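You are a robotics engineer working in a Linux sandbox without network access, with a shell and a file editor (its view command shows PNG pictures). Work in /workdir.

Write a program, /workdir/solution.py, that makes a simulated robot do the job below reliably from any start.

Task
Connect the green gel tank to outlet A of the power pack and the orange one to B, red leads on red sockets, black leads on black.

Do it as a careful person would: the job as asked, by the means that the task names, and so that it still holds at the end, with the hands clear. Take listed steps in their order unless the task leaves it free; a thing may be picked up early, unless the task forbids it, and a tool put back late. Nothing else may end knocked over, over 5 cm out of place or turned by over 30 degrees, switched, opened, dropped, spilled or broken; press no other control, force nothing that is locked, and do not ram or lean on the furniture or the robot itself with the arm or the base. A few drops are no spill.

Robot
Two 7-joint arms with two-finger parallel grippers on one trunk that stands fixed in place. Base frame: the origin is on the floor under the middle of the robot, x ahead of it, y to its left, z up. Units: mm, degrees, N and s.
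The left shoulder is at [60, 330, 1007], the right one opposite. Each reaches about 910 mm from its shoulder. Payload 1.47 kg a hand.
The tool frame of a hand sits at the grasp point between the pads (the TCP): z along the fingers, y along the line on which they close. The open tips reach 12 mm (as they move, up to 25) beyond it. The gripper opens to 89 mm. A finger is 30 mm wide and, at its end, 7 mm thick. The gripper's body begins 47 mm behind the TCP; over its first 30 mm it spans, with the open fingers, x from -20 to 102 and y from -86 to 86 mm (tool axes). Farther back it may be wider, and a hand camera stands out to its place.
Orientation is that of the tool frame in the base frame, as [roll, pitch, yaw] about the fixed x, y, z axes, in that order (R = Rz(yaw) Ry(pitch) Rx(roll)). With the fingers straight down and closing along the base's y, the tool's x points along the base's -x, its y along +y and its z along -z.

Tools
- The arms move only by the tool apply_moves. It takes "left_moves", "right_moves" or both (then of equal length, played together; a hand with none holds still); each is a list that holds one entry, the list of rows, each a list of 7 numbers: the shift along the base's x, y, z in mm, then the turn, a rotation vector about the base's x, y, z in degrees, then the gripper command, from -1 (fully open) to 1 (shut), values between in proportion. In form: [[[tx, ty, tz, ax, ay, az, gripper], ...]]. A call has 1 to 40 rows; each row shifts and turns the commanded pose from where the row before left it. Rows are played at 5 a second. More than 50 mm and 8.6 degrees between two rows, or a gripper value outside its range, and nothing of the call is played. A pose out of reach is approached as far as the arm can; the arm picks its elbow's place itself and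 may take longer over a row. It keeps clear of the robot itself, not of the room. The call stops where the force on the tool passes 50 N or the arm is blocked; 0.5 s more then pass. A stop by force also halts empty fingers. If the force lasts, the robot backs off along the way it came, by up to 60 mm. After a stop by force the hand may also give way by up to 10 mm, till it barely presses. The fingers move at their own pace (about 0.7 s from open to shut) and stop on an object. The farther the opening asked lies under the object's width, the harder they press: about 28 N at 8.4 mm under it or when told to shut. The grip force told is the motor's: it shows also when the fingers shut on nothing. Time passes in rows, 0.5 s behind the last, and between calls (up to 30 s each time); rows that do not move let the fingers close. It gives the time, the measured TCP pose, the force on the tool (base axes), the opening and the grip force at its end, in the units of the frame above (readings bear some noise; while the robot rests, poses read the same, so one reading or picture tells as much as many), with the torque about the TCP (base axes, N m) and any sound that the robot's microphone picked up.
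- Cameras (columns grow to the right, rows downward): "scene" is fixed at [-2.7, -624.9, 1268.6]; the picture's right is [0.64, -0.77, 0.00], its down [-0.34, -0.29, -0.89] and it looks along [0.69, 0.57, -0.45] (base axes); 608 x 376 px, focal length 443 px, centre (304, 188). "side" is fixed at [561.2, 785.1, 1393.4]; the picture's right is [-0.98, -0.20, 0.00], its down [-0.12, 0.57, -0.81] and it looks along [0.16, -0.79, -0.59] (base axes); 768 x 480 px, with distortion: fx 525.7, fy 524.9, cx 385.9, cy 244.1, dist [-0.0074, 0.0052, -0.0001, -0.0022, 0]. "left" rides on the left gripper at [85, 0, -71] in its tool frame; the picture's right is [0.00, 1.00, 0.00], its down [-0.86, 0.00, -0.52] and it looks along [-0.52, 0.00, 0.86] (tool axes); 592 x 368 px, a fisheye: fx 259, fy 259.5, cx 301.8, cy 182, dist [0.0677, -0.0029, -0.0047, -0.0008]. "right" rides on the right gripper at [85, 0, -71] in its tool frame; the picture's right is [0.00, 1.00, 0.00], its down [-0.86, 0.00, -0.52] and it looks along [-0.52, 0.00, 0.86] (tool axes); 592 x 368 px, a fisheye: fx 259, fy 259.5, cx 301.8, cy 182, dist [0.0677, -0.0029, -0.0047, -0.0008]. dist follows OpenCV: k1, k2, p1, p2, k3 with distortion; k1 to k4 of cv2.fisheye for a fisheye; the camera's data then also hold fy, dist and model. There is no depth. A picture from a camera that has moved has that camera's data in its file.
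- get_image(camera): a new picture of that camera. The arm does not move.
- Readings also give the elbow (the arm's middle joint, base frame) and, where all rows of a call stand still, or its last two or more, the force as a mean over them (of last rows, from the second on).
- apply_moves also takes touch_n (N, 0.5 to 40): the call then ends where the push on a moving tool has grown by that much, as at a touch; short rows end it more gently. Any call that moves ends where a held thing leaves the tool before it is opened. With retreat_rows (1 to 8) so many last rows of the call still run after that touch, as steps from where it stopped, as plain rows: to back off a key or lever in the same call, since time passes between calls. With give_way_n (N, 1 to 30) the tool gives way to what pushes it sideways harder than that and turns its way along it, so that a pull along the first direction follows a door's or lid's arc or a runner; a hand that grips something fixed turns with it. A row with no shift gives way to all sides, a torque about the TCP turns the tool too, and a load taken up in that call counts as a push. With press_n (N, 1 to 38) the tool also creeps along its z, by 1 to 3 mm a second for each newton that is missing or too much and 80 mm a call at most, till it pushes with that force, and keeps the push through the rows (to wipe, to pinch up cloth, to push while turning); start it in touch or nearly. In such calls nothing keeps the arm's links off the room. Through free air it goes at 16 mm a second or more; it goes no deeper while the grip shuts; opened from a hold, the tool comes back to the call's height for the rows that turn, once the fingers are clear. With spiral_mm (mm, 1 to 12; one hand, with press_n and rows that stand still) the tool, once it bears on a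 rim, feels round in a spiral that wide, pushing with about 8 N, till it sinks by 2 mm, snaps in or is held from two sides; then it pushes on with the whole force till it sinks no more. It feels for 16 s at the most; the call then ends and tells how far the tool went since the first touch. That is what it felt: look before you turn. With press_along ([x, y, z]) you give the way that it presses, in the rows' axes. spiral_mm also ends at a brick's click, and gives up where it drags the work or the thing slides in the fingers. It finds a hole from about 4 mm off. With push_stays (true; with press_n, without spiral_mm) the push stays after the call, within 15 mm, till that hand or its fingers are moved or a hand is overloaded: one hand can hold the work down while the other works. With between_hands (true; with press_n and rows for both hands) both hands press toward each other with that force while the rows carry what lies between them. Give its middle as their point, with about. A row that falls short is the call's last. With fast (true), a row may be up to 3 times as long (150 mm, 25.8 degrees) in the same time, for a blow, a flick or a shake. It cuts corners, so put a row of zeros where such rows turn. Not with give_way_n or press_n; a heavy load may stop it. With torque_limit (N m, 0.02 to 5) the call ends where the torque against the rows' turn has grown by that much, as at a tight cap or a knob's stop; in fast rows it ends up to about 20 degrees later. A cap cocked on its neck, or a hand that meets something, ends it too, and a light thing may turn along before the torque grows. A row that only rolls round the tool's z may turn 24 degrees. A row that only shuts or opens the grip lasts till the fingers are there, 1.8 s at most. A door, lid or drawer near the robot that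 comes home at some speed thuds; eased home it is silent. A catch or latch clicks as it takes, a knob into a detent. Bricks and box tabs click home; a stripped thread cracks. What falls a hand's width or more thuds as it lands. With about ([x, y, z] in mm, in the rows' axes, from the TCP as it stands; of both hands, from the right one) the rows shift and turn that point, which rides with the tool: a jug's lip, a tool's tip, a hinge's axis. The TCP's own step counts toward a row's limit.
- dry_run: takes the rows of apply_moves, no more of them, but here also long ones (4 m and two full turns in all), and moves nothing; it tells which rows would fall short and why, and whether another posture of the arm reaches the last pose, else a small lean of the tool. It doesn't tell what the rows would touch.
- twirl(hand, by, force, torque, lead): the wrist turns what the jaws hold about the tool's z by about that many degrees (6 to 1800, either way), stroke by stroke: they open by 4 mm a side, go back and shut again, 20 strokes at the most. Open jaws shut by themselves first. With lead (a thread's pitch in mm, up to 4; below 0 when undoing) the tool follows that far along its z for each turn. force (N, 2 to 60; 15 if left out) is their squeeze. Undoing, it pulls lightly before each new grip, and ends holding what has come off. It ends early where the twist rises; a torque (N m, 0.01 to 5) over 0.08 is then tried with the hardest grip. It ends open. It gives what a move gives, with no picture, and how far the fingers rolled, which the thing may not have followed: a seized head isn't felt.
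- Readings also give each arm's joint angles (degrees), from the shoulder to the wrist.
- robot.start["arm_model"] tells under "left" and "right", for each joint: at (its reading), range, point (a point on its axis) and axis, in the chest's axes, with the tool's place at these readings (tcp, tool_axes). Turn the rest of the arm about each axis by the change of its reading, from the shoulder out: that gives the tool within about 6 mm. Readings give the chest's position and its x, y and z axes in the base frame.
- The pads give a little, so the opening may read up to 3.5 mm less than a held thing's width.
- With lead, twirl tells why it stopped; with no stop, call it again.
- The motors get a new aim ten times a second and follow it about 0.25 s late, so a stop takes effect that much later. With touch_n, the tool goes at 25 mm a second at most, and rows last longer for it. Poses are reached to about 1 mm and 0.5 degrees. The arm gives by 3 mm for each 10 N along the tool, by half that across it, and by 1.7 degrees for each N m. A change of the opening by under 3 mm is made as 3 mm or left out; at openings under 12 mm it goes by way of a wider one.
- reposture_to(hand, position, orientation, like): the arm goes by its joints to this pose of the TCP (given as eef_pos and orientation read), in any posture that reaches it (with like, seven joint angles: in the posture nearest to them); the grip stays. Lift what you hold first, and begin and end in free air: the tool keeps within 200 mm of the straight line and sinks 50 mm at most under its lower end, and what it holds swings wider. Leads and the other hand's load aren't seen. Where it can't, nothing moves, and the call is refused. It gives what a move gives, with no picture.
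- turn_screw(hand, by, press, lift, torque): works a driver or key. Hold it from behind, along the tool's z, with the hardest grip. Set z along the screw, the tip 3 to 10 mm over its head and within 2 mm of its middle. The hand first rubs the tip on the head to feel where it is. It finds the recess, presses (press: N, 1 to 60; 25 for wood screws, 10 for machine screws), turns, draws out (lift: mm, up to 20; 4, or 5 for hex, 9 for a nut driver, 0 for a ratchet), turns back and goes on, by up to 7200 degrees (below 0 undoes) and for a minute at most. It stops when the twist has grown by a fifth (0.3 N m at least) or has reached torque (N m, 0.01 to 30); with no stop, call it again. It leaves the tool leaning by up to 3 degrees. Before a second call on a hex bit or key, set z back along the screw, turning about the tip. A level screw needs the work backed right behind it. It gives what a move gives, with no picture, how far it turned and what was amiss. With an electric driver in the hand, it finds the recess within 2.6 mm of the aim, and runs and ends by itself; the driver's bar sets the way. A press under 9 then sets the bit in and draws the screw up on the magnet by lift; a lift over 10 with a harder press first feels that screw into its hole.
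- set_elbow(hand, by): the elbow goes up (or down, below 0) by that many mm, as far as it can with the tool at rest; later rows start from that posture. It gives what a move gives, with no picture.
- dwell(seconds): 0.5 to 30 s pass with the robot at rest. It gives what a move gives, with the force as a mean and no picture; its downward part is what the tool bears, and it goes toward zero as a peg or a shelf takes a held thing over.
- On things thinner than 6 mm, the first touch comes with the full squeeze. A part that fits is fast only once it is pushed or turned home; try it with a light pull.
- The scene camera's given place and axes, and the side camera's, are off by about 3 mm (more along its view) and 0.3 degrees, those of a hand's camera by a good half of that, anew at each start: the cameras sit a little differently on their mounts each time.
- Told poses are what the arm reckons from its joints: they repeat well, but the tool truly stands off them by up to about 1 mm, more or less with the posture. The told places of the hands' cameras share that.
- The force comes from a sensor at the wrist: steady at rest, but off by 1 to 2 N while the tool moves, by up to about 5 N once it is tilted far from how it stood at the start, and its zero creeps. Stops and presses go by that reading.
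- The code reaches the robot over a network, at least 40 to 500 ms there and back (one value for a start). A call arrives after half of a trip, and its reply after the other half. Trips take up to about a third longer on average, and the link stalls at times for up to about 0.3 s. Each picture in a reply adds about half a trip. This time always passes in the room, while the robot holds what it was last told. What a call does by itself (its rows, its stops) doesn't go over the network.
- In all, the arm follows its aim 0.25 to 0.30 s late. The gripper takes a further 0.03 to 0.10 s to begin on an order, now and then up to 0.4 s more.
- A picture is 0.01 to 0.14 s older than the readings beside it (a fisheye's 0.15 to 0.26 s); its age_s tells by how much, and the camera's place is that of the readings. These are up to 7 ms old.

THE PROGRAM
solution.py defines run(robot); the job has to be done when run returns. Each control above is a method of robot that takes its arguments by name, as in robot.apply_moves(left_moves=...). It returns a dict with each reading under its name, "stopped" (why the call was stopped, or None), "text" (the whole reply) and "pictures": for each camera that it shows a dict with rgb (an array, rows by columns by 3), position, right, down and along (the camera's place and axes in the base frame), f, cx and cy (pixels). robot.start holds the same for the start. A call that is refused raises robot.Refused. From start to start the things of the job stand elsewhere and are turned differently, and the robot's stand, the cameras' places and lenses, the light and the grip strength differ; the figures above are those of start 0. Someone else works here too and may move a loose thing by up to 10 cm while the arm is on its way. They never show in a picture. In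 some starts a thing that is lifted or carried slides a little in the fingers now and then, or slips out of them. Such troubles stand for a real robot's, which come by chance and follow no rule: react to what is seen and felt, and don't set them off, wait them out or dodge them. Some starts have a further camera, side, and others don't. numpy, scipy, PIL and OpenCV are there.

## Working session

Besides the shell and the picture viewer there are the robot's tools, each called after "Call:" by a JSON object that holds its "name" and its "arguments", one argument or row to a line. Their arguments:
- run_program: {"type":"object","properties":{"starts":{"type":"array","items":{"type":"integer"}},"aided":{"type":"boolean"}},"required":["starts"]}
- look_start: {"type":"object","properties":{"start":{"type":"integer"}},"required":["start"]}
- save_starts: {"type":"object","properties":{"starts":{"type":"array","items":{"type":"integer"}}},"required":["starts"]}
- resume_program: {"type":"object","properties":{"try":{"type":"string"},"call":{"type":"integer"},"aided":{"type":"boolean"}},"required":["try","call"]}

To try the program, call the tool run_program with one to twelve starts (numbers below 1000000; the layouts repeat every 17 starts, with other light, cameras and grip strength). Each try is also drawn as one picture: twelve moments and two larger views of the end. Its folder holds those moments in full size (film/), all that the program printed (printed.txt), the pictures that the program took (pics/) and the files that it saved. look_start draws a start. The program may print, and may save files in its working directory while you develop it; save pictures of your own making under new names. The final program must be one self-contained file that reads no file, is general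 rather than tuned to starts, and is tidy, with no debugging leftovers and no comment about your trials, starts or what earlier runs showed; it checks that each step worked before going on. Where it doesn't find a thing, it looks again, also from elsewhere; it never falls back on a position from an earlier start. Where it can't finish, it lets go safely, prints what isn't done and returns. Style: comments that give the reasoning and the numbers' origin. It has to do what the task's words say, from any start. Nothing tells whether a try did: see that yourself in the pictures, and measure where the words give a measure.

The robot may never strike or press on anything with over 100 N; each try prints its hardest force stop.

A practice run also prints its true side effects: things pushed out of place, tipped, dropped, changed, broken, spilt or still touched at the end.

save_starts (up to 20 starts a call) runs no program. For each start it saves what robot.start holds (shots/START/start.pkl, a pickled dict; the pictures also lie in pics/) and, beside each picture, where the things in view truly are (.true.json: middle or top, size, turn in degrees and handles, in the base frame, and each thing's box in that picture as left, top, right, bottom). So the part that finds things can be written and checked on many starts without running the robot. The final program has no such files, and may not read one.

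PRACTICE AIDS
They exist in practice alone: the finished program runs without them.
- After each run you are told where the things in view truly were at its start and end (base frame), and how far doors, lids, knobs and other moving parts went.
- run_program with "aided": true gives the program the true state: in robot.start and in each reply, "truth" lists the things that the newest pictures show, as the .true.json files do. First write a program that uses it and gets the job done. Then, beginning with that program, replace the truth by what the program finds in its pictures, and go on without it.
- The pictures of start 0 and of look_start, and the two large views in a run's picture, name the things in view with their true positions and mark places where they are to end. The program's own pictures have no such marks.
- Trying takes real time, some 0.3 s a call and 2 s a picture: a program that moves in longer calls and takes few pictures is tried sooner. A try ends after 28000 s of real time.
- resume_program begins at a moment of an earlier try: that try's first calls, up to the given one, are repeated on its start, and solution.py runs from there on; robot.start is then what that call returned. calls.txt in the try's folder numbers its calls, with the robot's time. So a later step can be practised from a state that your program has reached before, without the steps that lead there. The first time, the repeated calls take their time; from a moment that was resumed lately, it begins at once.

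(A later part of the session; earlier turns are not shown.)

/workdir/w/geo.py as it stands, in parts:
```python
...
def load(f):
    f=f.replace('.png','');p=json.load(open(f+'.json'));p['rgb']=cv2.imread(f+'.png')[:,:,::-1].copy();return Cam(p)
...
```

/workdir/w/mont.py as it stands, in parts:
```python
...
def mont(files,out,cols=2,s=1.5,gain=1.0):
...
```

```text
truly, at the end (base frame, mm): red lead middle [814.0, 358.0, 742.0]; red banana plug middle [687.0, 270.0, 746.0], turned -64.0 degrees; red banana plug middle [667.0, 310.0, 746.0], turned -64.0 degrees; black lead middle [705.0, 264.0, 742.0]; black banana plug middle [551.0, 249.0, 746.0], turned -93.0 degrees; black banana plug middle [554.0, 294.0, 746.0], turned -93.0 degrees; black lead middle [759.0, -318.0, 742.0]; black banana plug middle [605.0, -308.0, 746.0], turned -86.0 degrees; black banana plug middle [608.0, -353.0, 746.0], turned -86.0 degrees; red lead middle [799.0, -446.0, 742.0]; red banana plug middle [646.0, -417.0, 746.0], turned -92.0 degrees; red banana plug middle [645.0, -462.0, 746.0], turned -92.0 degrees; electrophoresis tank middle [687.0, -201.0, 780.0], turned 174.0 degrees; electrophoresis tank middle [665.0, 165.0, 780.0], turned 180.0 degrees
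right 1.3 [ 429.8 -329.6 1050.4] err [-0.2  0.4  0.4] [  71.8  -42.2  -51.7  122.3  -31.8   87.3 -149.7] [  45.1 -506.9 1245.9] None
left 3.0 [ 5.204e+02 -1.000e-01  9.299e+02] err [ 0.4 -0.1 -0.1] [  60.3   22.7  -29.2   96.6   12.    64.  -152.3] [ 159.   208.1 1259.9] None
left 4.9 [580.8  34.9 803.1] err [-0.8  0.5  0.1] [  51.7   38.8  -26.9   94.9   21.1   51.3 -157.4] [ 215.   172.1 1205.9] None
right 13.6 [749.9 -16.2 933. ] err [1.  0.2 1. ] [ 26.   47.4 -13.9  63.6  46.9  55.2 -74.1] [ 289.8 -231.9 1167.9] None
right 15.7 [748.4 -15.5 870.3] err [-0.5  0.9 -1.7] [ 25.2  51.  -11.1  66.9  49.   49.3 -79.2] [ 299.9 -228.  1152.2] None
right 19.6 [ 429.4 -330.1 1050.7] err [-0.6 -0.1  0.7] [ 21.7 -39.5 -17.2 142.2 -15.5  56.8  12.4] [ -70.9 -398.9 1264.9] None
left 21.3 [559.6  35.  999.9] err [-0.4  0.1 -0.1] [  55.7   23.7  -32.2   84.1   13.    75.8 -151.6] [ 173.   215.1 1256.9] None
left 26.8 [ 638.9  300.8 1019.2] err [-1.1 -0.2 -0.8] [ 69.   18.8 -73.5 105.7  23.1  52.1 -12.3] [ 146.1  247.  1279.9] None
left 28.7 [664.7 259.3 860.9] err [ 0.2  0.3 -0.1] [ 46.1  46.6 -54.7  87.5  40.   67.1  10.1] [ 252.9  191.  1185.9] None
left 30.5 [529.4 295.  861.3] err [ 0.4 -0.3  0.3] [ 68.2  20.3 -67.  124.6  25.2  50.1 -17.5] [ 149.9  236.2 1275. ] None
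left 34.5 [576.6 181.7 882.6] err [-0.6 -0.1  0.6] [ 122.4  -39.7 -126.8  133.5  104.8   54.7 -171.2] [ 208.8  486.  1212.1] None
left 36.6 [729.7 180.9 881.7] err [ 0.5 -0.9 -0.3] [ 141.   -55.1 -134.2  100.5   96.    46.4 -156.8] [ 287.   464.8 1145. ] None
left 41.1 [ 429.5  330.2 1050. ] err [-0.5  0.2  0. ] [ 121.7   54.1 -139.6  139.6   43.3   70.8  -35.5] [ -23.3  129.9 1210.7] None
right 43.6 [ 639.9 -339.5 1020.8] err [-0.1 -0.5  0.8] [ 24.8   7.2 -27.1 106.1   4.6  49.4  -3.9] [ 145.9 -317.  1292. ] None
right 46.2 [ 583.4 -354.2  860. ] err [ 0.3  0.5 -1. ] [ 23.   19.6 -27.8 112.9  12.1  50.5 -15.1] [ 200.  -297.2 1267.8] None
right 47.6 [ 621.2 -416.6  861.5] err [ 0.2 -0.5  0.5] [ 15.8  27.7 -28.4 101.4  15.5  54.7 -16.8] [ 237.  -306.1 1244.9] None
right 51.9 [ 601.  -209.2  883. ] err [1.3 0.6 1. ] [  -8.6   27.7   -1.5  130.1  113.4   81.4 -159.4] [ 241.1 -358.9 1242. ] None
right 54.6 [ 749.8 -225.4  881.6] err [-1.   0.3 -0.4] [  -7.1   46.5   -1.3   96.3  112.9   74.4 -145.7] [ 307. -362. 1171.] None
right 59.1 [ 430.7 -329.9 1049.7] err [ 0.7  0.1 -0.3] [-26.9 -40.3  21.1 142.   19.4  57.4 -16.1] [ -67.1 -244.  1262. ] None

start 14: the program ran to its end; ended at 68 s after 33 calls; force stops 0; side effects: none; picture: runs/008_start14/film.png
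truly, at the start (base frame, mm): red lead middle [769.0, 236.0, 742.0]; red banana plug middle [616.0, 261.0, 746.0], turned -108.0 degrees; red banana plug middle [630.0, 304.0, 746.0], turned -108.0 degrees; black lead middle [757.0, 469.0, 742.0]; black banana plug middle [629.0, 382.0, 746.0], turned -64.0 degrees; black banana plug middle [609.0, 422.0, 746.0], turned -64.0 degrees; black lead middle [803.0, -320.0, 745.0]; black banana plug middle [643.0, -310.0, 746.0], turned -96.0 degrees; black banana plug middle [660.0, -346.0, 746.0], turned -86.0 degrees; red lead middle [767.0, -363.0, 743.0]; red banana plug middle [622.0, -409.0, 746.0], turned -75.0 degrees; red banana plug middle [636.0, -449.0, 746.0], turned -65.0 degrees; electrophoresis tank middle [686.0, -192.0, 780.0], turned -174.0 degrees; electrophoresis tank middle [659.0, 161.0, 781.0], turned -178.0 degrees; gel power pack middle [725.0, -13.0, 787.0], turned -91.0 degrees
truly, at the end (base frame, mm): red lead middle [769.0, 236.0, 742.0]; red banana plug middle [616.0, 261.0, 746.0], turned -108.0 degrees; red banana plug middle [630.0, 304.0, 746.0], turned -108.0 degrees; black lead middle [757.0, 469.0, 742.0]; black banana plug middle [629.0, 382.0, 746.0], turned -64.0 degrees; black banana plug middle [609.0, 422.0, 746.0], turned -64.0 degrees; black lead middle [803.0, -320.0, 745.0]; black banana plug middle [643.0, -310.0, 746.0], turned -96.0 degrees; black banana plug middle [660.0, -346.0, 746.0], turned -86.0 degrees; red lead middle [767.0, -363.0, 743.0]; red banana plug middle [622.0, -409.0, 746.0], turned -75.0 degrees; red banana plug middle [636.0, -449.0, 746.0], turned -65.0 degrees; electrophoresis tank middle [659.0, 161.0, 781.0], turned -178.0 degrees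; electrophoresis tank middle [686.0, -192.0, 780.0], turned -174.0 degrees
right 2.4 [ 430.5 -329.4 1050.4] err [0.5 0.6 0.4] [  70.7  -41.1  -51.3  122.3  -30.9   86.8 -150.6] [  42.9 -501.8 1249.1] None
left 5.4 [5.199e+02 8.000e-01 9.309e+02] err [-0.1  0.8  0.9] [  42.    20.1   -7.4   97.1    2.9   63.  -146.4] [ 176.1  235.2 1264.2] None
left 7.4 [590.5  55.8 804.2] err [ 0.3 -1.6  1.2] [  34.7   35.6   -8.9   95.5    7.    49.6 -158.2] [ 238.9  216.  1215.1] None
right 15.7 [750.6 -12.1 933.3] err [0.6 1.3 1.3] [ 25.4  48.2 -12.6  62.1  45.4  55.5 -73.4] [ 292.9 -232.1 1164.1] None
right 18.2 [749.4 -14.3 871.5] err [-0.6 -0.9 -0.5] [ 24.8  50.9 -10.1  66.8  47.8  48.6 -78.2] [ 300.1 -229.1 1151.9] None
right 22.4 [ 429.7 -330.2 1049.3] err [-0.3 -0.2 -0.7] [ 20.9 -39.6 -16.7 142.7 -15.1  56.   12.3] [ -72.9 -397.1 1265.1] None
left 25.0 [559.4  56.3 997.9] err [-0.6  0.5 -2.1] [  35.2   18.4   -7.7   88.5    2.3   73.  -153.3] [ 179.9  254.  1269. ] None
left 30.8 [ 640.   306.8 1019.3] err [ 0.  -0.2 -0.7] [ 39.1   8.3 -38.7 106.3   6.3  49.2  -2. ] [ 145.1  303.1 1290.8] None
left 33.8 [607.5 311.2 862.6] err [ 1.3 -0.5  1.6] [ 29.8  24.4 -31.2 106.7  15.4  53.1 -26.4] [ 214.   273.1 1254.9] None
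left 36.2 [605.3 370.8 861.1] err [-1.2 -0.2  0.1] [ 31.8  27.1 -40.8 106.6  21.5  54.2   7.5] [ 221.8  270.  1250. ] None
left 42.0 [571.4 175.3 880.7] err [ 0.1  0.2 -1.3] [-55.6  72.6  46.2 124.4 -85.  -46.7 -10.7] [ 255.   548.  1060.1] None
left 45.1 [722.3 181.1 882.6] err [-0.9  0.7  0.6] [ -32.2   80.2   40.1   73.2 -100.5  -50.5   29.4] [ 327.9  459.1 1017. ] None
left 49.2 [ 429.6  330.5 1048.7] err [-0.4  0.5 -1.3] [ -96.1  -39.7   59.1  116.4 -132.   -73.7  131.7] [ 122.9  169.1 1250.1] None
right 51.2 [ 640.7 -333.2 1019.3] err [ 0.7 -0.2 -0.7] [ 24.1   7.4 -25.7 106.    4.2  49.4  -3.3] [ 147.  -315.9 1291.2] None
right 54.0 [ 634.9 -348.1  862.5] err [-0.2 -0.4  1.5] [ 18.6  28.3 -24.   99.2  13.5  55.5 -14.3] [ 238. -292. 1242.] None
right 55.8 [ 597.2 -415.5  861.2] err [-0.7 -0.   0.2] [ 12.6  22.3 -24.  108.2  11.6  51.6 -32.2] [ 216.9 -317.  1260. ] None
right 60.9 [ 599.4 -216.3  880.9] err [ 0.7  0.4 -1.1] [  -8.2   27.9   -2.9  130.2  112.9   82.2 -159.6] [ 241.  -359.1 1240.9] None
right 63.2 [ 749.3 -200.9  882.1] err [-0.5 -0.1  0.1] [  -3.3   46.1   -2.6   97.1  115.8   74.  -146.2] [ 307.1 -347.2 1172.2] None
right 68.0 [ 431.3 -329.4 1050.6] err [1.3 0.6 0.6] [-26.2 -40.   20.7 141.8  19.   57.4 -15.1] [ -66.9 -247.  1263. ] None

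start 15: the program ran to its end; ended at 58 s after 33 calls; force stops 0; side effects: none; picture: runs/008_start15/film.png
truly, at the start (base frame, mm): red lead middle [795.0, 270.0, 742.0]; red banana plug middle [641.0, 264.0, 746.0], turned -96.0 degrees; red banana plug middle [645.0, 309.0, 746.0], turned -96.0 degrees; black lead middle [732.0, 366.0, 742.0]; black banana plug middle [578.0, 377.0, 746.0], turned -103.0 degrees; black banana plug middle [587.0, 421.0, 746.0], turned -103.0 degrees; black lead middle [705.0, -267.0, 742.0]; black banana plug middle [556.0, -309.0, 746.0], turned -66.0 degrees; black banana plug middle [574.0, -350.0, 746.0], turned -66.0 degrees; red lead middle [801.0, -358.0, 742.0]; red banana plug middle [651.0, -397.0, 746.0], turned -67.0 degrees; red banana plug middle [669.0, -439.0, 746.0], turned -67.0 degrees; electrophoresis tank middle [650.0, 147.0, 780.0], turned -179.0 degrees; electrophoresis tank middle [686.0, -206.0, 781.0], turned -176.0 degrees; gel power pack middle [720.0, -26.0, 787.0], turned -89.0 degrees
truly, at the end (base frame, mm): red lead middle [795.0, 270.0, 742.0]; red banana plug middle [641.0, 264.0, 746.0], turned -96.0 degrees; red banana plug middle [645.0, 309.0, 746.0], turned -96.0 degrees; black lead middle [732.0, 366.0, 742.0]; black banana plug middle [578.0, 377.0, 746.0], turned -103.0 degrees; black banana plug middle [587.0, 421.0, 746.0], turned -103.0 degrees; black lead middle [705.0, -267.0, 742.0]; black banana plug middle [556.0, -309.0, 746.0], turned -66.0 degrees; black banana plug middle [574.0, -350.0, 746.0], turned -66.0 degrees; red lead middle [801.0, -358.0, 742.0]; red banana plug middle [651.0, -397.0, 746.0], turned -67.0 degrees; red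 banana plug middle [669.0, -439.0, 746.0], turned -67.0 degrees; electrophoresis tank middle [650.0, 147.0, 780.0], turned -179.0 degrees; electrophoresis tank middle [686.0, -206.0, 781.0], turned -176.0 degrees
right 1.5 [ 429.5 -330.4 1049.7] err [-0.5 -0.4 -0.3] [  71.   -41.6  -51.4  122.4  -31.3   87.1 -150.3] [  43.  -503.9 1248.1] None
left 3.4 [5.203e+02 1.000e-01 9.310e+02] err [0.3 0.1 1. ] [  43.2   20.4   -8.9   96.7    3.4   63.2 -146.8] [ 174.9  232.9 1263.8] None
left 5.3 [581.9  40.6 801.2] err [-0.9  1.  -1.8] [  37.1   35.6   -9.7   96.1    7.8   48.7 -154.9] [ 235.1  208.9 1215.1] None
right 14.1 [745.4 -26.9 932.9] err [ 0.4 -1.3  0.9] [ 25.4  45.2 -13.1  67.2  46.5  54.  -75.6] [ 286.  -235.8 1177.1] None
right 16.2 [744.8 -25.1 871.3] err [-0.2  0.5 -0.7] [ 25.8  49.6 -12.8  69.1  50.7  49.7 -80.9] [ 296.  -228.9 1158. ] None
right 19.9 [ 429.8 -329.5 1050. ] err [-0.2  0.5  0. ] [ 21.2 -39.6 -16.9 142.6 -15.1  56.1  12.2] [ -72.1 -398.  1264.8] None
left 21.6 [560.1  40.5 999.8] err [ 0.1 -0.1 -0.2] [  39.    20.9  -11.1   84.8    4.    75.  -151.5] [ 185.1  242.2 1261.9] None
left 27.1 [ 639.4  295.3 1020.1] err [-0.6  1.3  0.1] [ 3.880e+01  8.400e+00 -3.720e+01  1.058e+02  5.800e+00  4.970e+01
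  1.000e-01] [ 145.1  302.  1291.1] None
left 28.9 [620.9 311.3 861.9] err [ 0.8 -0.3  0.9] [ 31.3  27.7 -33.8 103.1  18.4  54.7 -16.5] [ 225.1  264.1 1245.9] None
left 30.6 [553.  382.6 860.2] err [-0.6 -0.  -0.8] [ 29.2  15.7 -36.9 119.6  12.2  48.5 -28.1] [ 179.9  299.  1277.9] None
left 34.5 [564.  162.6 881.8] err [ 1.7  0.1 -0.2] [  23.4   25.9  -27.1  139.4  125.5   89.8 -159.2] [ 226.   285.  1249.9] None
left 36.7 [713.2 165.  881.3] err [-1.  -0.1 -0.7] [  19.6   44.   -25.3  107.5  128.5   84.3 -144.8] [ 291.   271.9 1185.2] None
left 41.3 [ 431.3  328.8 1050.5] err [ 1.3 -1.2  0.5] [-19.1 -38.7  15.5 142.2  13.5  56.1 -10.9] [ -70.8  269.9 1266.9] None
right 43.9 [ 639.7 -346.4 1020.5] err [-0.3 -0.4  0.5] [ 23.9   7.2 -26.9 106.1   4.8  49.5  -4.6] [ 146.1 -318.  1292.1] None
right 46.6 [ 552.1 -360.2  861.1] err [ 0.9 -0.   0.1] [ 19.2  13.2 -23.7 120.3   7.3  47.9 -32.8] [ 174.1 -312.9 1281. ] None
right 48.1 [ 627.  -406.6  860.3] err [-1.   0.2 -0.7] [ 14.6  28.1 -25.9 100.4  14.4  54.7 -40.1] [ 240.  -307.  1242.9] None
right 52.0 [ 599.1 -228.7  882.9] err [ 0.7 -0.6  0.9] [ -10.4   27.9   -2.5  129.8  111.2   82.7 -159. ] [ 239.9 -365.2 1241. ] None
right 54.2 [ 749.8 -216.4  881.1] err [-0.3  1.1 -0.9] [  -6.7   46.6   -0.6   96.2  112.9   73.9 -146. ] [ 307.  -358.9 1169.9] None
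right 57.9 [ 429.7 -331.4 1050.8] err [-0.3 -1.4  0.8] [-26.9 -40.8  21.  142.2  19.1  57.4 -15.6] [ -69.  -244.  1260.9] None

start 16: the program ran to its end; ended at 67 s after 33 calls; force stops 0; side effects: none; picture: runs/008_start16/film.png
truly, at the start (base frame, mm): red lead middle [749.0, 405.0, 742.0]; red banana plug middle [625.0, 311.0, 746.0], turned -63.0 degrees; red banana plug middle [604.0, 352.0, 746.0], turned -63.0 degrees; black lead middle [804.0, 400.0, 744.0]; black banana plug middle [651.0, 463.0, 746.0], turned -120.0 degrees; black banana plug middle [699.0, 498.0, 746.0], turned -114.0 degrees; black lead middle [779.0, -225.0, 742.0]; black banana plug middle [627.0, -253.0, 746.0], turned -71.0 degrees; black banana plug middle [642.0, -296.0, 746.0], turned -71.0 degrees; red lead middle [743.0, -402.0, 742.0]; red banana plug middle [592.0, -365.0, 746.0], turned -95.0 degrees; red banana plug middle [588.0, -410.0, 746.0], turned -95.0 degrees; electrophoresis tank middle [664.0, -156.0, 781.0], turned -179.0 degrees; gel power pack middle [711.0, 21.0, 787.0], turned -97.0 degrees
truly, at the end (base frame, mm): red lead middle [749.0, 405.0, 742.0]; red banana plug middle [625.0, 311.0, 746.0], turned -63.0 degrees; red banana plug middle [604.0, 352.0, 746.0], turned -63.0 degrees; black lead middle [804.0, 400.0, 744.0]; black banana plug middle [651.0, 463.0, 746.0], turned -120.0 degrees; black banana plug middle [699.0, 498.0, 746.0], turned -114.0 degrees; black lead middle [779.0, -225.0, 742.0]; black banana plug middle [627.0, -253.0, 746.0], turned -71.0 degrees; black banana plug middle [642.0, -296.0, 746.0], turned -71.0 degrees; red lead middle [743.0, -402.0, 742.0]; red banana plug middle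 [592.0, -365.0, 746.0], turned -95.0 degrees; red banana plug middle [588.0, -410.0, 746.0], turned -95.0 degrees; electrophoresis tank middle [679.0, 203.0, 780.0], turned 180.0 degrees; electrophoresis tank middle [664.0, -156.0, 781.0], turned -179.0 degrees
right 2.3 [ 429.8 -328.7 1050.1] err [-0.2  1.3  0.1] [  71.   -41.3  -51.3  122.4  -31.1   86.9 -150.2] [  44.  -502.9 1249.1] None
left 5.3 [ 5.200e+02 -1.000e-01  9.306e+02] err [ 0.  -0.1  0.6] [  59.2   22.3  -27.7   96.7   11.4   63.8 -152. ] [ 159.9  210.  1260.1] None
left 8.0 [584.4 104.1 802.1] err [ 0.1 -1.  -0.9] [  43.4   33.2  -22.9  102.7   16.5   47.6 -174. ] [ 220.   207.2 1226.1] None
right 16.4 [736.5  16.5 930.3] err [ 0.7 -1.5 -1.7] [ 26.9  46.8  -9.7  64.9  43.1  51.9 -70.8] [ 286. -225. 1170.] None
right 18.7 [735.8  16.6 873.9] err [-0.  -1.4  1.9] [ 27.6  50.   -9.6  68.2  47.5  46.4 -76.2] [ 292.1 -217.8 1155.9] None
right 23.4 [ 430.1 -329.3 1050. ] err [0.1 0.7 0. ] [ 21.6 -39.3 -16.9 142.2 -15.5  56.6  12.8] [ -71. -398. 1266.] None
left 25.2 [559.3 105.2 999.7] err [-0.7  1.1 -0.3] [  42.2   14.6  -20.6   94.3    5.5   71.7 -166.7] [ 162.   262.1 1277.9] None
left 32.0 [ 640.9  341.4 1019.8] err [ 0.9  0.4 -0.2] [ 49.9  11.3 -55.  105.6  13.2  50.4 -10.3] [ 148.9  291.  1288. ] None
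left 34.9 [582.3 341.4 862.2] err [0.6 0.7 1.2] [ 44.3  25.  -50.  112.8  24.   52.8   9.2] [ 198.9  251.  1258.1] None
left 37.7 [629.  475.6 859.7] err [-0.3  0.1 -1.3] [ 15.4  33.9 -36.5  95.6  23.1  58.1 -58.7] [ 259.9  306.9 1227.2] None
left 41.7 [591.5 219.6 882.9] err [ 0.3 -0.2  0.9] [-1.000e-01  2.740e+01 -1.210e+01  1.320e+02  1.144e+02  8.630e+01
 -1.589e+02] [ 240.1  340.9 1244. ] None
left 44.0 [743.1 219.2 881.3] err [-0.1 -0.6 -0.7] [   1.3   46.1  -11.1   98.5  117.7   79.5 -144.2] [ 307.   335.1 1173.1] None
left 48.0 [ 428.5  330.2 1050.6] err [-1.5  0.2  0.6] [-23.5 -40.2  18.7 142.4  16.7  56.9 -13.8] [ -72.  254. 1263.] None
right 50.6 [ 639.3 -298.8 1020.5] err [-0.7  0.2  0.5] [ 25.7   7.1 -23.4 106.1   2.6  49.4   1.3] [ 144.9 -312.  1292. ] None
right 53.3 [ 618.7 -303.8  860.8] err [ 0.3  0.3 -0.2] [ 21.5  24.8 -21.3 104.2  11.1  52.9 -23.6] [ 223.  -287.2 1251.8] None
right 55.2 [ 567.2 -362.7  861.3] err [0.1 0.1 0.3] [ 22.2  16.3 -27.5 116.9  10.2  48.9  -6.1] [ 186.9 -304.  1275. ] None
right 59.8 [ 576.3 -173.3  882.3] err [0.  0.8 0.3] [   7.4   24.7  -12.7  136.4  120.9   84.1 -160.7] [ 229.1 -320.  1252.1] None
right 62.0 [ 728.4 -172.   881.2] err [ 0.2 -0.5 -0.8] [   6.5   43.4  -10.8  103.2  122.3   77.3 -147.3] [ 297.9 -312.9 1185.2] None
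right 66.8 [ 430.1 -330.  1050.9] err [0.1 0.  0.9] [-24.6 -39.9  19.3 142.   17.7  57.3 -14.7] [ -69.  -252.1 1263. ] None
```

```bash
cd /workdir; ls runs
```

```text
002_start0
003_start0
004_start0
005_start0
006_start0
007_start3
008_start1
008_start10
008_start11
008_start12
008_start14
008_start15
008_start16
008_start2
008_start4
008_start6
008_start7
008_start9
```

```bash
cd /workdir; ls; ls w src runs; nproc; free -g
```

```text
pics
runs
shots
solution.py
src
start0
w
runs:
002_start0
003_start0
004_start0
005_start0
006_start0
007_start3
008_start1
008_start10
008_start11
008_start12
008_start14
008_start15
008_start16
008_start2
008_start4
008_start6
008_start7
008_start9

src:

w:
arm0.py
geo.py
kin.py
m.png
mont.py
mot.py
ov.py
ov_left0.png
ov_left1.png
ov_right0.png
ov_right1.png
ov_scene0.png
ov_scene1.png
pm.py
t1.py
t2.py
t3.py
t4.py
2
               total        used        free      shared  buff/cache   available
Mem:               3           0           3           0           0           3
Swap:              0           0           0
```

```bash
cd /workdir; cat w/geo.py; echo ------; cat w/kin.py; echo ------; cat w/arm0.py; echo -----; cat w/mont.py w/pm.py
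```

```text
import numpy as np, cv2, json, pickle
class Cam:
    def __init__(s,p):
        s.p=np.array(p['position'],float);s.R=np.column_stack([p['right'],p['down'],p['along']]).astype(float)
        u,_,v=np.linalg.svd(s.R);s.R=u@v
        s.f=np.array([p['f'],p.get('fy',p['f'])]);s.c=np.array([p['cx'],p['cy']]);s.k=np.array(p.get('dist',[0]*5),float);s.fish=p.get('model')=='fisheye'
        s.rgb=p.get('rgb')
    def px(s,P):
        q=(np.asarray(P,float)-s.p)@s.R
        if s.fish:
            r=np.hypot(q[...,0],q[...,1]);t=np.arctan2(r,q[...,2]);t2=t*t
            d=t*(1+t2*(s.k[0]+t2*(s.k[1]+t2*(s.k[2]+t2*s.k[3]))))
            return q[...,:2]*(d/np.maximum(r,1e-9))[...,None]*s.f+s.c
        return q[...,:2]/q[...,2:]*s.f+s.c
    def ray(s,uv):
        m=(np.asarray(uv,float)-s.c)/s.f
        if s.fish:
            d=np.maximum(np.linalg.norm(m,axis=-1),1e-9);t=d.copy()
            for _ in range(8):
                t2=t*t;t=d/(1+t2*(s.k[0]+t2*(s.k[1]+t2*(s.k[2]+t2*s.k[3]))))
            v=np.concatenate([m*(np.sin(t)/d)[...,None],np.cos(t)[...,None]],-1)
        else:
            v=np.concatenate([m,np.ones_like(m[...,:1])],-1);v/=np.linalg.norm(v,axis=-1,keepdims=True)
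        return v@s.R.T
    def hit(s,uv,z):
        r=s.ray(uv);return s.p+r*((z-s.p[2])/r[...,2])[...,None]
    def ortho(s,o,a,b,n,m):
        j,i=np.meshgrid(np.arange(n),np.arange(m))
        uv=s.px(np.array(o)+j[...,None]*np.array(a)+i[...,None]*np.array(b)).astype(np.float32)
        return cv2.remap(s.rgb,uv[...,0],uv[...,1],cv2.INTER_CUBIC)
def load(f):
    f=f.replace('.png','');p=json.load(open(f+'.json'));p['rgb']=cv2.imread(f+'.png')[:,:,::-1].copy();return Cam(p)
def tri(obs):
    A=np.zeros((3,3));b=np.zeros(3)
    for c,uv in obs:
        r=c.ray(uv);M=np.eye(3)-np.outer(r,r);A+=M;b+=M@c.p
    P=np.linalg.solve(A,b);return P,[np.round(c.px(P)-uv,1) for c,uv in obs]
------
import numpy as np,pickle
from scipy.spatial.transform import Rotation as Rot
def chain(m,q):
    R=np.eye(3);t=np.array([0,0,1007.]);P=[];A=[]
    for p,a,q0,qi in zip(m['point'],m['axis'],m['at'],q):
        p=np.array(p);a=np.array(a)/np.linalg.norm(a)
        P.append(R@p+t);A.append(R@a)
        Q=Rot.from_rotvec(a*(qi-q0),degrees=True).as_matrix()
        t=t+R@(p-Q@p);R=R@Q
    return np.array(P),np.array(A),R@np.array(m['tcp'])+t,R@np.array(m['tool_axes']).T
def jac(m,q):
    P,A,p,R=chain(m,q)
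    return np.vstack([np.cross(A,p-P).T/1000,A.T])
------
import numpy as np, pickle
from scipy.spatial.transform import Rotation
def axes(ang):
    return Rotation.from_euler('ZYX',[ang[0],-ang[1],ang[2]],degrees=True).as_matrix()*[1,-1,-1]
def heading(d): return np.array([np.cos(np.radians(d)),np.sin(np.radians(d)),0])
class Hand:
    def __init__(s,robot,name):
        s.robot,s.name,s.side=robot,name,1 if name=='left' else -1
        s.last=robot.start;s.g=-1;s.ang=np.array([-180.*s.side,0,0]);s.n=0
    def read(s,k): return np.array(s.last[f'{s.name}_{k}'])
    @property
    def p(s): return s.read('eef_pos')
    @property
    def R(s): return Rotation.from_euler('xyz',s.read('orientation'),degrees=True).as_matrix()
    def go(s,*way,step=45,**k):
        p,R,a=s.p,s.R,s.ang;rows=[]
        for q,b in way:
            q=p if q is None else np.array(q,float);b=a if b is None else np.array(b,float)
            n=max(1,int(np.ceil(max(np.linalg.norm(q-p)/step,np.linalg.norm(b-a)/7.5))))
            for i in range(1,n+1):
                Q=axes(a+(b-a)*i/n);rows.append([*map(float,(q-p)/n),*map(float,Rotation.from_matrix(Q@R.T).as_rotvec(degrees=True)),s.g]);R=Q
            p,a=q,b
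        s.ang=a
        for i in range(0,len(rows),40): s.last=s.robot.apply_moves(**{s.name+'_moves':[rows[i:i+40]]},**k)
        print(s.name,s.last['t'],s.p,'err',(s.p-p).round(1),s.read('joint angles'),s.read('elbow'),s.last['stopped'])
    def look(s,tag):
        r=s.robot.get_image(camera=s.name);pickle.dump(r,open(f'{s.name}_{tag}.pkl','wb'));return r
-----
import sys,cv2,numpy as np
def mont(files,out,cols=2,s=1.5,gain=1.0):
    ims=[]
    for f in files:
        im=cv2.imread(f) if isinstance(f,str) else f
        im=cv2.resize(im,(int(592*s),int(368*s)),interpolation=cv2.INTER_CUBIC)
        if gain!=1: im=(255*(im/255.)**(1/gain)).astype(np.uint8)
        if isinstance(f,str): cv2.putText(im,f.split('/')[-1],(5,15),0,0.5,(0,255,255),1)
        ims.append(im)
    while len(ims)%cols: ims.append(np.zeros_like(ims[0]))
    cv2.imwrite(out,np.vstack([np.hstack(ims[i:i+cols]) for i in range(0,len(ims),cols)]))
if __name__=='__main__':
    mont(sys.argv[4:],'w/m.png',int(sys.argv[1]),float(sys.argv[2]),float(sys.argv[3]))
import sys,pickle,glob,cv2,numpy as np
sys.path.insert(0,'w')
from mont import mont
run=sys.argv[1];cols=int(sys.argv[2]);s=float(sys.argv[3]);ims=[]
for k in sys.argv[4:]:
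    f=glob.glob(f'runs/{run}*/{int(k):03d}_*.pkl')[0];r=pickle.load(open(f,'rb'))
    im=list(r['pictures'].values())[0]['rgb'][:,:,::-1].copy();cv2.putText(im,f.split('/')[-1][:-4],(5,15),0,0.5,(0,255,255),1);ims.append(im)
mont(ims,'w/m.png',cols,s,1.2)
```

```bash
cd /workdir; cat runs/007_start3/solution.py; echo; echo ------; cat solution.py | sed -n '100,260p'
```

```text
import numpy as np, time, pickle
from scipy.spatial.transform import Rotation as Rot
def Rm(o): return Rot.from_euler('xyz',o,degrees=True).as_matrix()
def frame(z,x):
    z=np.array(z,float);z/=np.linalg.norm(z);x=np.array(x,float);x=x-z*(x@z);x/=np.linalg.norm(x)
    return np.column_stack([x,np.cross(z,x),z])
def rv(v): return Rot.from_rotvec(v,degrees=True).as_matrix()
class B:
    def __init__(s,robot):
        s.r=robot;s.last=robot.start;s.g={'left':-1,'right':-1};s.n=0
        for h in s.g: s.g[h]=1-2*s.last[h+'_gripper_width']/89 if s.last[h+'_gripper_force']<5 else 1
        for h in s.g: s.g[h]=float(np.clip(s.g[h],-1,1))
    def pose(s,h): return np.array(s.last[h+'_eef_pos']),Rm(s.last[h+'_orientation'])
    def rows(s,h,way,step=40,turn=8):
        p,R=s.pose(h);out=[]
        for q,Q in way:
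            q=p if q is None else np.array(q,float);Q=R if Q is None else Q
            w=Rot.from_matrix(Q@R.T).as_rotvec(degrees=True)
            n=max(1,int(np.ceil(max(np.linalg.norm(q-p)/step,np.linalg.norm(w)/turn))))
            out+=[[*((q-p)/n),*(w/n),s.g[h]]]*n
            p,R=q,Q
        return [[float(x) for x in r] for r in out]
    def play(s,h,rows,**k):
        for i in range(0,len(rows),40):
            t=time.time()
            s.last=s.r.apply_moves(**{h+'_moves':[rows[i:i+40]]},**k)
            L=s.last
            print(h,'t',L['t'],L[h+'_eef_pos'],L[h+'_orientation'],'F',L[h+'_wrist_force'],'w',L[h+'_gripper_width'],L[h+'_gripper_force'],'J',L[h+'_joint angles'],L['stopped'],list(L.get('pictures',{})),'%.1fs'%(time.time()-t))
        return s.last
    def go(s,h,*way,step=40,turn=8,**k): return s.play(h,s.rows(h,way,step,turn),**k)
    def grip(s,h,g):
        s.g[h]=g;return s.play(h,[[0,0,0,0,0,0,g]])
    def shot(s,cam,name):
        t=time.time();r=s.r.get_image(camera=cam)
        pickle.dump(r,open(name+'.pkl','wb'));print('shot',name,'%.1fs'%(time.time()-t),list(r['pictures']));return r
import numpy as np,pickle
from scipy.spatial.transform import Rotation as Rot
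def chain(m,q):
    R=np.eye(3);t=np.array([0,0,1007.]);P=[];A=[]
    for p,a,q0,qi in zip(m['point'],m['axis'],m['at'],q):
        p=np.array(p);a=np.array(a)/np.linalg.norm(a)
        P.append(R@p+t);A.append(R@a)
        Q=Rot.from_rotvec(a*(qi-q0),degrees=True).as_matrix()
        t=t+R@(p-Q@p);R=R@Q
    return np.array(P),np.array(A),R@np.array(m['tcp'])+t,R@np.array(m['tool_axes']).T
def jac(m,q):
    P,A,p,R=chain(m,q)
    return np.vstack([np.cross(A,p-P).T/1000,A.T])
def az(d): return np.array([np.cos(np.radians(d)),np.sin(np.radians(d)),0])
D=np.array([0,0,-1.]);U=-D
def G(w): return 1-2*w/89
class J(B):
    def things(s,name): return [t for t in s.last['truth'] if name in t['name']]
    def look(s,h,tag):
        s.n+=1;r=s.shot(h,f'{s.n:03d}_{tag}');s.last=dict(s.last,truth=r['truth']);return r
    def comp(s,h):
        Jm=jac(s.r.start['arm_model'][h],s.last[h+'_joint angles']);z=s.pose(h)[1][:,2]
        C=Jm@np.diag(1/np.array([1400,1200,750,750,1000,550,1e9]))@Jm.T
        C[:3,:3]+=(0.19*np.eye(3)+0.10*np.outer(z,z))/1000;C[3:,3:]+=np.radians(1.66)*np.eye(3)
        return C*np.array([1000]*3+[57.3]*3)[:,None]
    def W(s,h): return np.r_[s.last[h+'_wrist_force'],s.last[h+'_torque']]
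    def bear(s,h,f,adv,Rn,tip,W0,n=3):
        p,R=s.pose(h);u=-Rn[:,0];r=R@tip
        Wd=np.r_[-f*u,np.cross(r/1000,-f*u)]
        d=-s.comp(h)@(Wd-(s.W(h)-W0))
        d[:3]+=adv*u+r-Rn@tip;d[3:]+=Rot.from_matrix(Rn@R.T).as_rotvec(degrees=True)
        return s.play(h,[[*map(float,d/n),1]]*n)
    def pick(s,h,t):
        a=t['yaw']+90;c=np.array(t['centre'])+6.5*az(a);R=frame(D,az(a))
        p,_=s.pose(h);s.g[h]=G(22)
        s.go(h,([p[0],p[1],max(p[2],930)],None),([*c[:2],930],R))
        s.look(h,'high')
        s.go(h,([*c[:2],830],None))
        s.look(h,'near')
        s.go(h,([*c[:2],775],None),step=10)
        s.go(h,([*c[:2],758],None),step=1.5,touch_n=3)
        s.play(h,[[0,0,1,0,0,0,s.g[h]]])
        s.grip(h,1);s.look(h,'held')
        p,R=s.pose(h);s.go(h,(p+[0,0,60],None),step=15)
    def held(s,h):
        p,R=s.pose(h);t=min(s.things('plug'),key=lambda t:np.linalg.norm(t['centre']-p))
        c=R.T@(t['centre']-p);print('   held',c.round(1),t['tilt']);return c
    def insert(s,h,hole,R):
        u=-R[:,0];tip=np.array([-35.5,0,20.5])
        s.go(h,(hole-25*u-R@tip,R),step=15)
        s.look(h,'hover')
        c=s.held(h);tip=np.array([c[0]-29,0,c[2]])
        s.go(h,(hole-5*u-R@tip+6*R[:,1],R),step=8)
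        s.go(h,(hole+5*u-R@tip+6*R[:,1],R),step=1.2,touch_n=2.5)
        p,R1=s.pose(h);print('   face at',(p+R1@tip-hole)@u);hole=hole+u*((p+R1@tip-hole)@u)
        s.go(h,(p-5*u,R),(hole-5*u-R@tip,R),step=3)
        s.look(h,'close');s.held(h)
        s.go(h,(hole-1*u-R@tip,R),step=2)
        W0=s.W(h)
        def depth(): p,R1=s.pose(h);return (p+R1@tip-hole)@u
        f=2;adv=1;last=depth()
        for i in range(20):
            r=s.bear(h,f,adv,R,tip,W0);d=depth();Wm=s.W(h)-W0
            print('   PUSH f',f,'adv',adv,'depth %.1f'%d,'F',(R.T@Wm[:3]).round(1),r.get('heard'),[(t['centre'],t['yaw']) for t in s.things('pack')]);s.held(h)
            if r.get('heard') or f>=36: break
            if d-last>0.7+0*adv and -Wm[:3]@u<f+2: adv=2.5
            else: f+=4;adv=0.5
            last=d
        for i in range(2): s.bear(h,0,0,R,tip,W0)
        print('   rest',depth(),(s.W(h)-W0).round(1))
        s.grip(h,G(22));s.look(h,'seated')
        p,R1=s.pose(h);s.go(h,(p-45*R[:,2]-5*u,R),step=15);s.look(h,'after')
def run(robot):
    b=J(robot)
    for h,sg in (('left',1),('right',-1)):
        p,R=b.pose(h);b.go(h,([420,330*sg,1080],frame(D,[0,-sg,0])),(None,frame(D,[1,0,0])))
    for h,sg in (('left',1),('right',-1)):
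        for col in ('red','black'):
            for end in ('tank','pack'):
                p,R=b.pose(h)
                b.go(h,([p[0],p[1],max(p[2],960)],None),([640,330*sg,1000],frame(D+[.28,0,0],[1,0,0])))
                b.look(h,'survey');b.look('scene','scene')
                b.last=dict(b.last,truth=b.r.get_image(camera=h)['truth']) if not b.things('pack') else b.last
                pack=b.things('pack')[0];tank=[t for t in b.things('tank') if sg*(t['centre'][1]-pack['centre'][1])>0][0]
                pl=[t for t in b.things(col+' banana') if sg*(t['centre'][1]-pack['centre'][1])>120 and t['tilt']>60]
                pl.sort(key=lambda t:sg*t['centre'][1]);print(col,end,pl)
                t=pl[0] if sg*(pl[0]['centre'][1]-tank['centre'][1])>112 else pl[-1]
                b.pick(h,t)
                p,R=b.pose(h)
                if end=='tank':
                    hole=np.array([*tank['centre'][:2],821])+az(tank['yaw'])*(76 if col=='red' else -76)
                    R=frame(az(-55*sg),U)
                    b.go(h,([p[0],p[1],880],None),(hole+[0,40*sg,100]-20*R[:,2],R),(hole+[0,0,85]-20*R[:,2],R),step=30)
                else:
                    n=az(pack['yaw']+90);l=az(pack['yaw']+180)
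                    hole=np.array([*pack['centre'][:2],782])-75*n+l*{(1,'black'):68,(1,'red'):26,(-1,'black'):-26,(-1,'red'):-68}[sg,col]
                    R=frame(D,-n);q=hole-60*n
                    b.go(h,([p[0],p[1],950],None),([(p[0]+q[0])/2,(p[1]+q[1])/2,980],frame(D,[0,-sg,0])),([*q[:2],950],R),step=30)
                    b.look(h,'packhigh')
                b.insert(h,hole,R)
                p,R=b.pose(h)
                if end=='pack': b.go(h,([p[0],p[1],1000],None),([600,200*sg,1000],frame(D,[0,-sg,0])))
                else: b.go(h,(p-30*R[:,2]+[0,0,110],None))
        b.go(h,([420,330*sg,1080],frame(D,[1,0,0])))
    b.look('scene','end');b.look('side','end')

------
```

```bash
cd /workdir; cat > w/pk.py <<'E'
import sys,pickle,glob,cv2,numpy as np
sys.path.insert(0,'w')
from mont import mont
cols=int(sys.argv[1]);s=float(sys.argv[2]);ims=[]
for f in sys.argv[3:]:
    r=pickle.load(open(f,'rb'))
    im=list(r['pictures'].values())[0]['rgb'][:,:,::-1].copy();cv2.putText(im,f.split('_start')[-1][:-4],(5,15),0,0.5,(0,255,255),1);ims.append(im)
mont(ims,'w/m.png',cols,s,1.0)
E
ls runs/008_start1; python3 w/pk.py 3 1.1 runs/008_start{1,2,4,6,7,9}/{left,right}_survey.pkl
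```

```text
calls.txt
film
film.png
left_hoverblack.pkl
left_hoverred.pkl
left_near0.pkl
left_near1.pkl
left_pack.pkl
left_packhover.pkl
left_survey.pkl
pics
printed.txt
right_hold.pkl
right_hoverblack.pkl
right_hoverred.pkl
right_near0.pkl
right_near1.pkl
right_survey.pkl
scene_hold.pkl
solution.py
```

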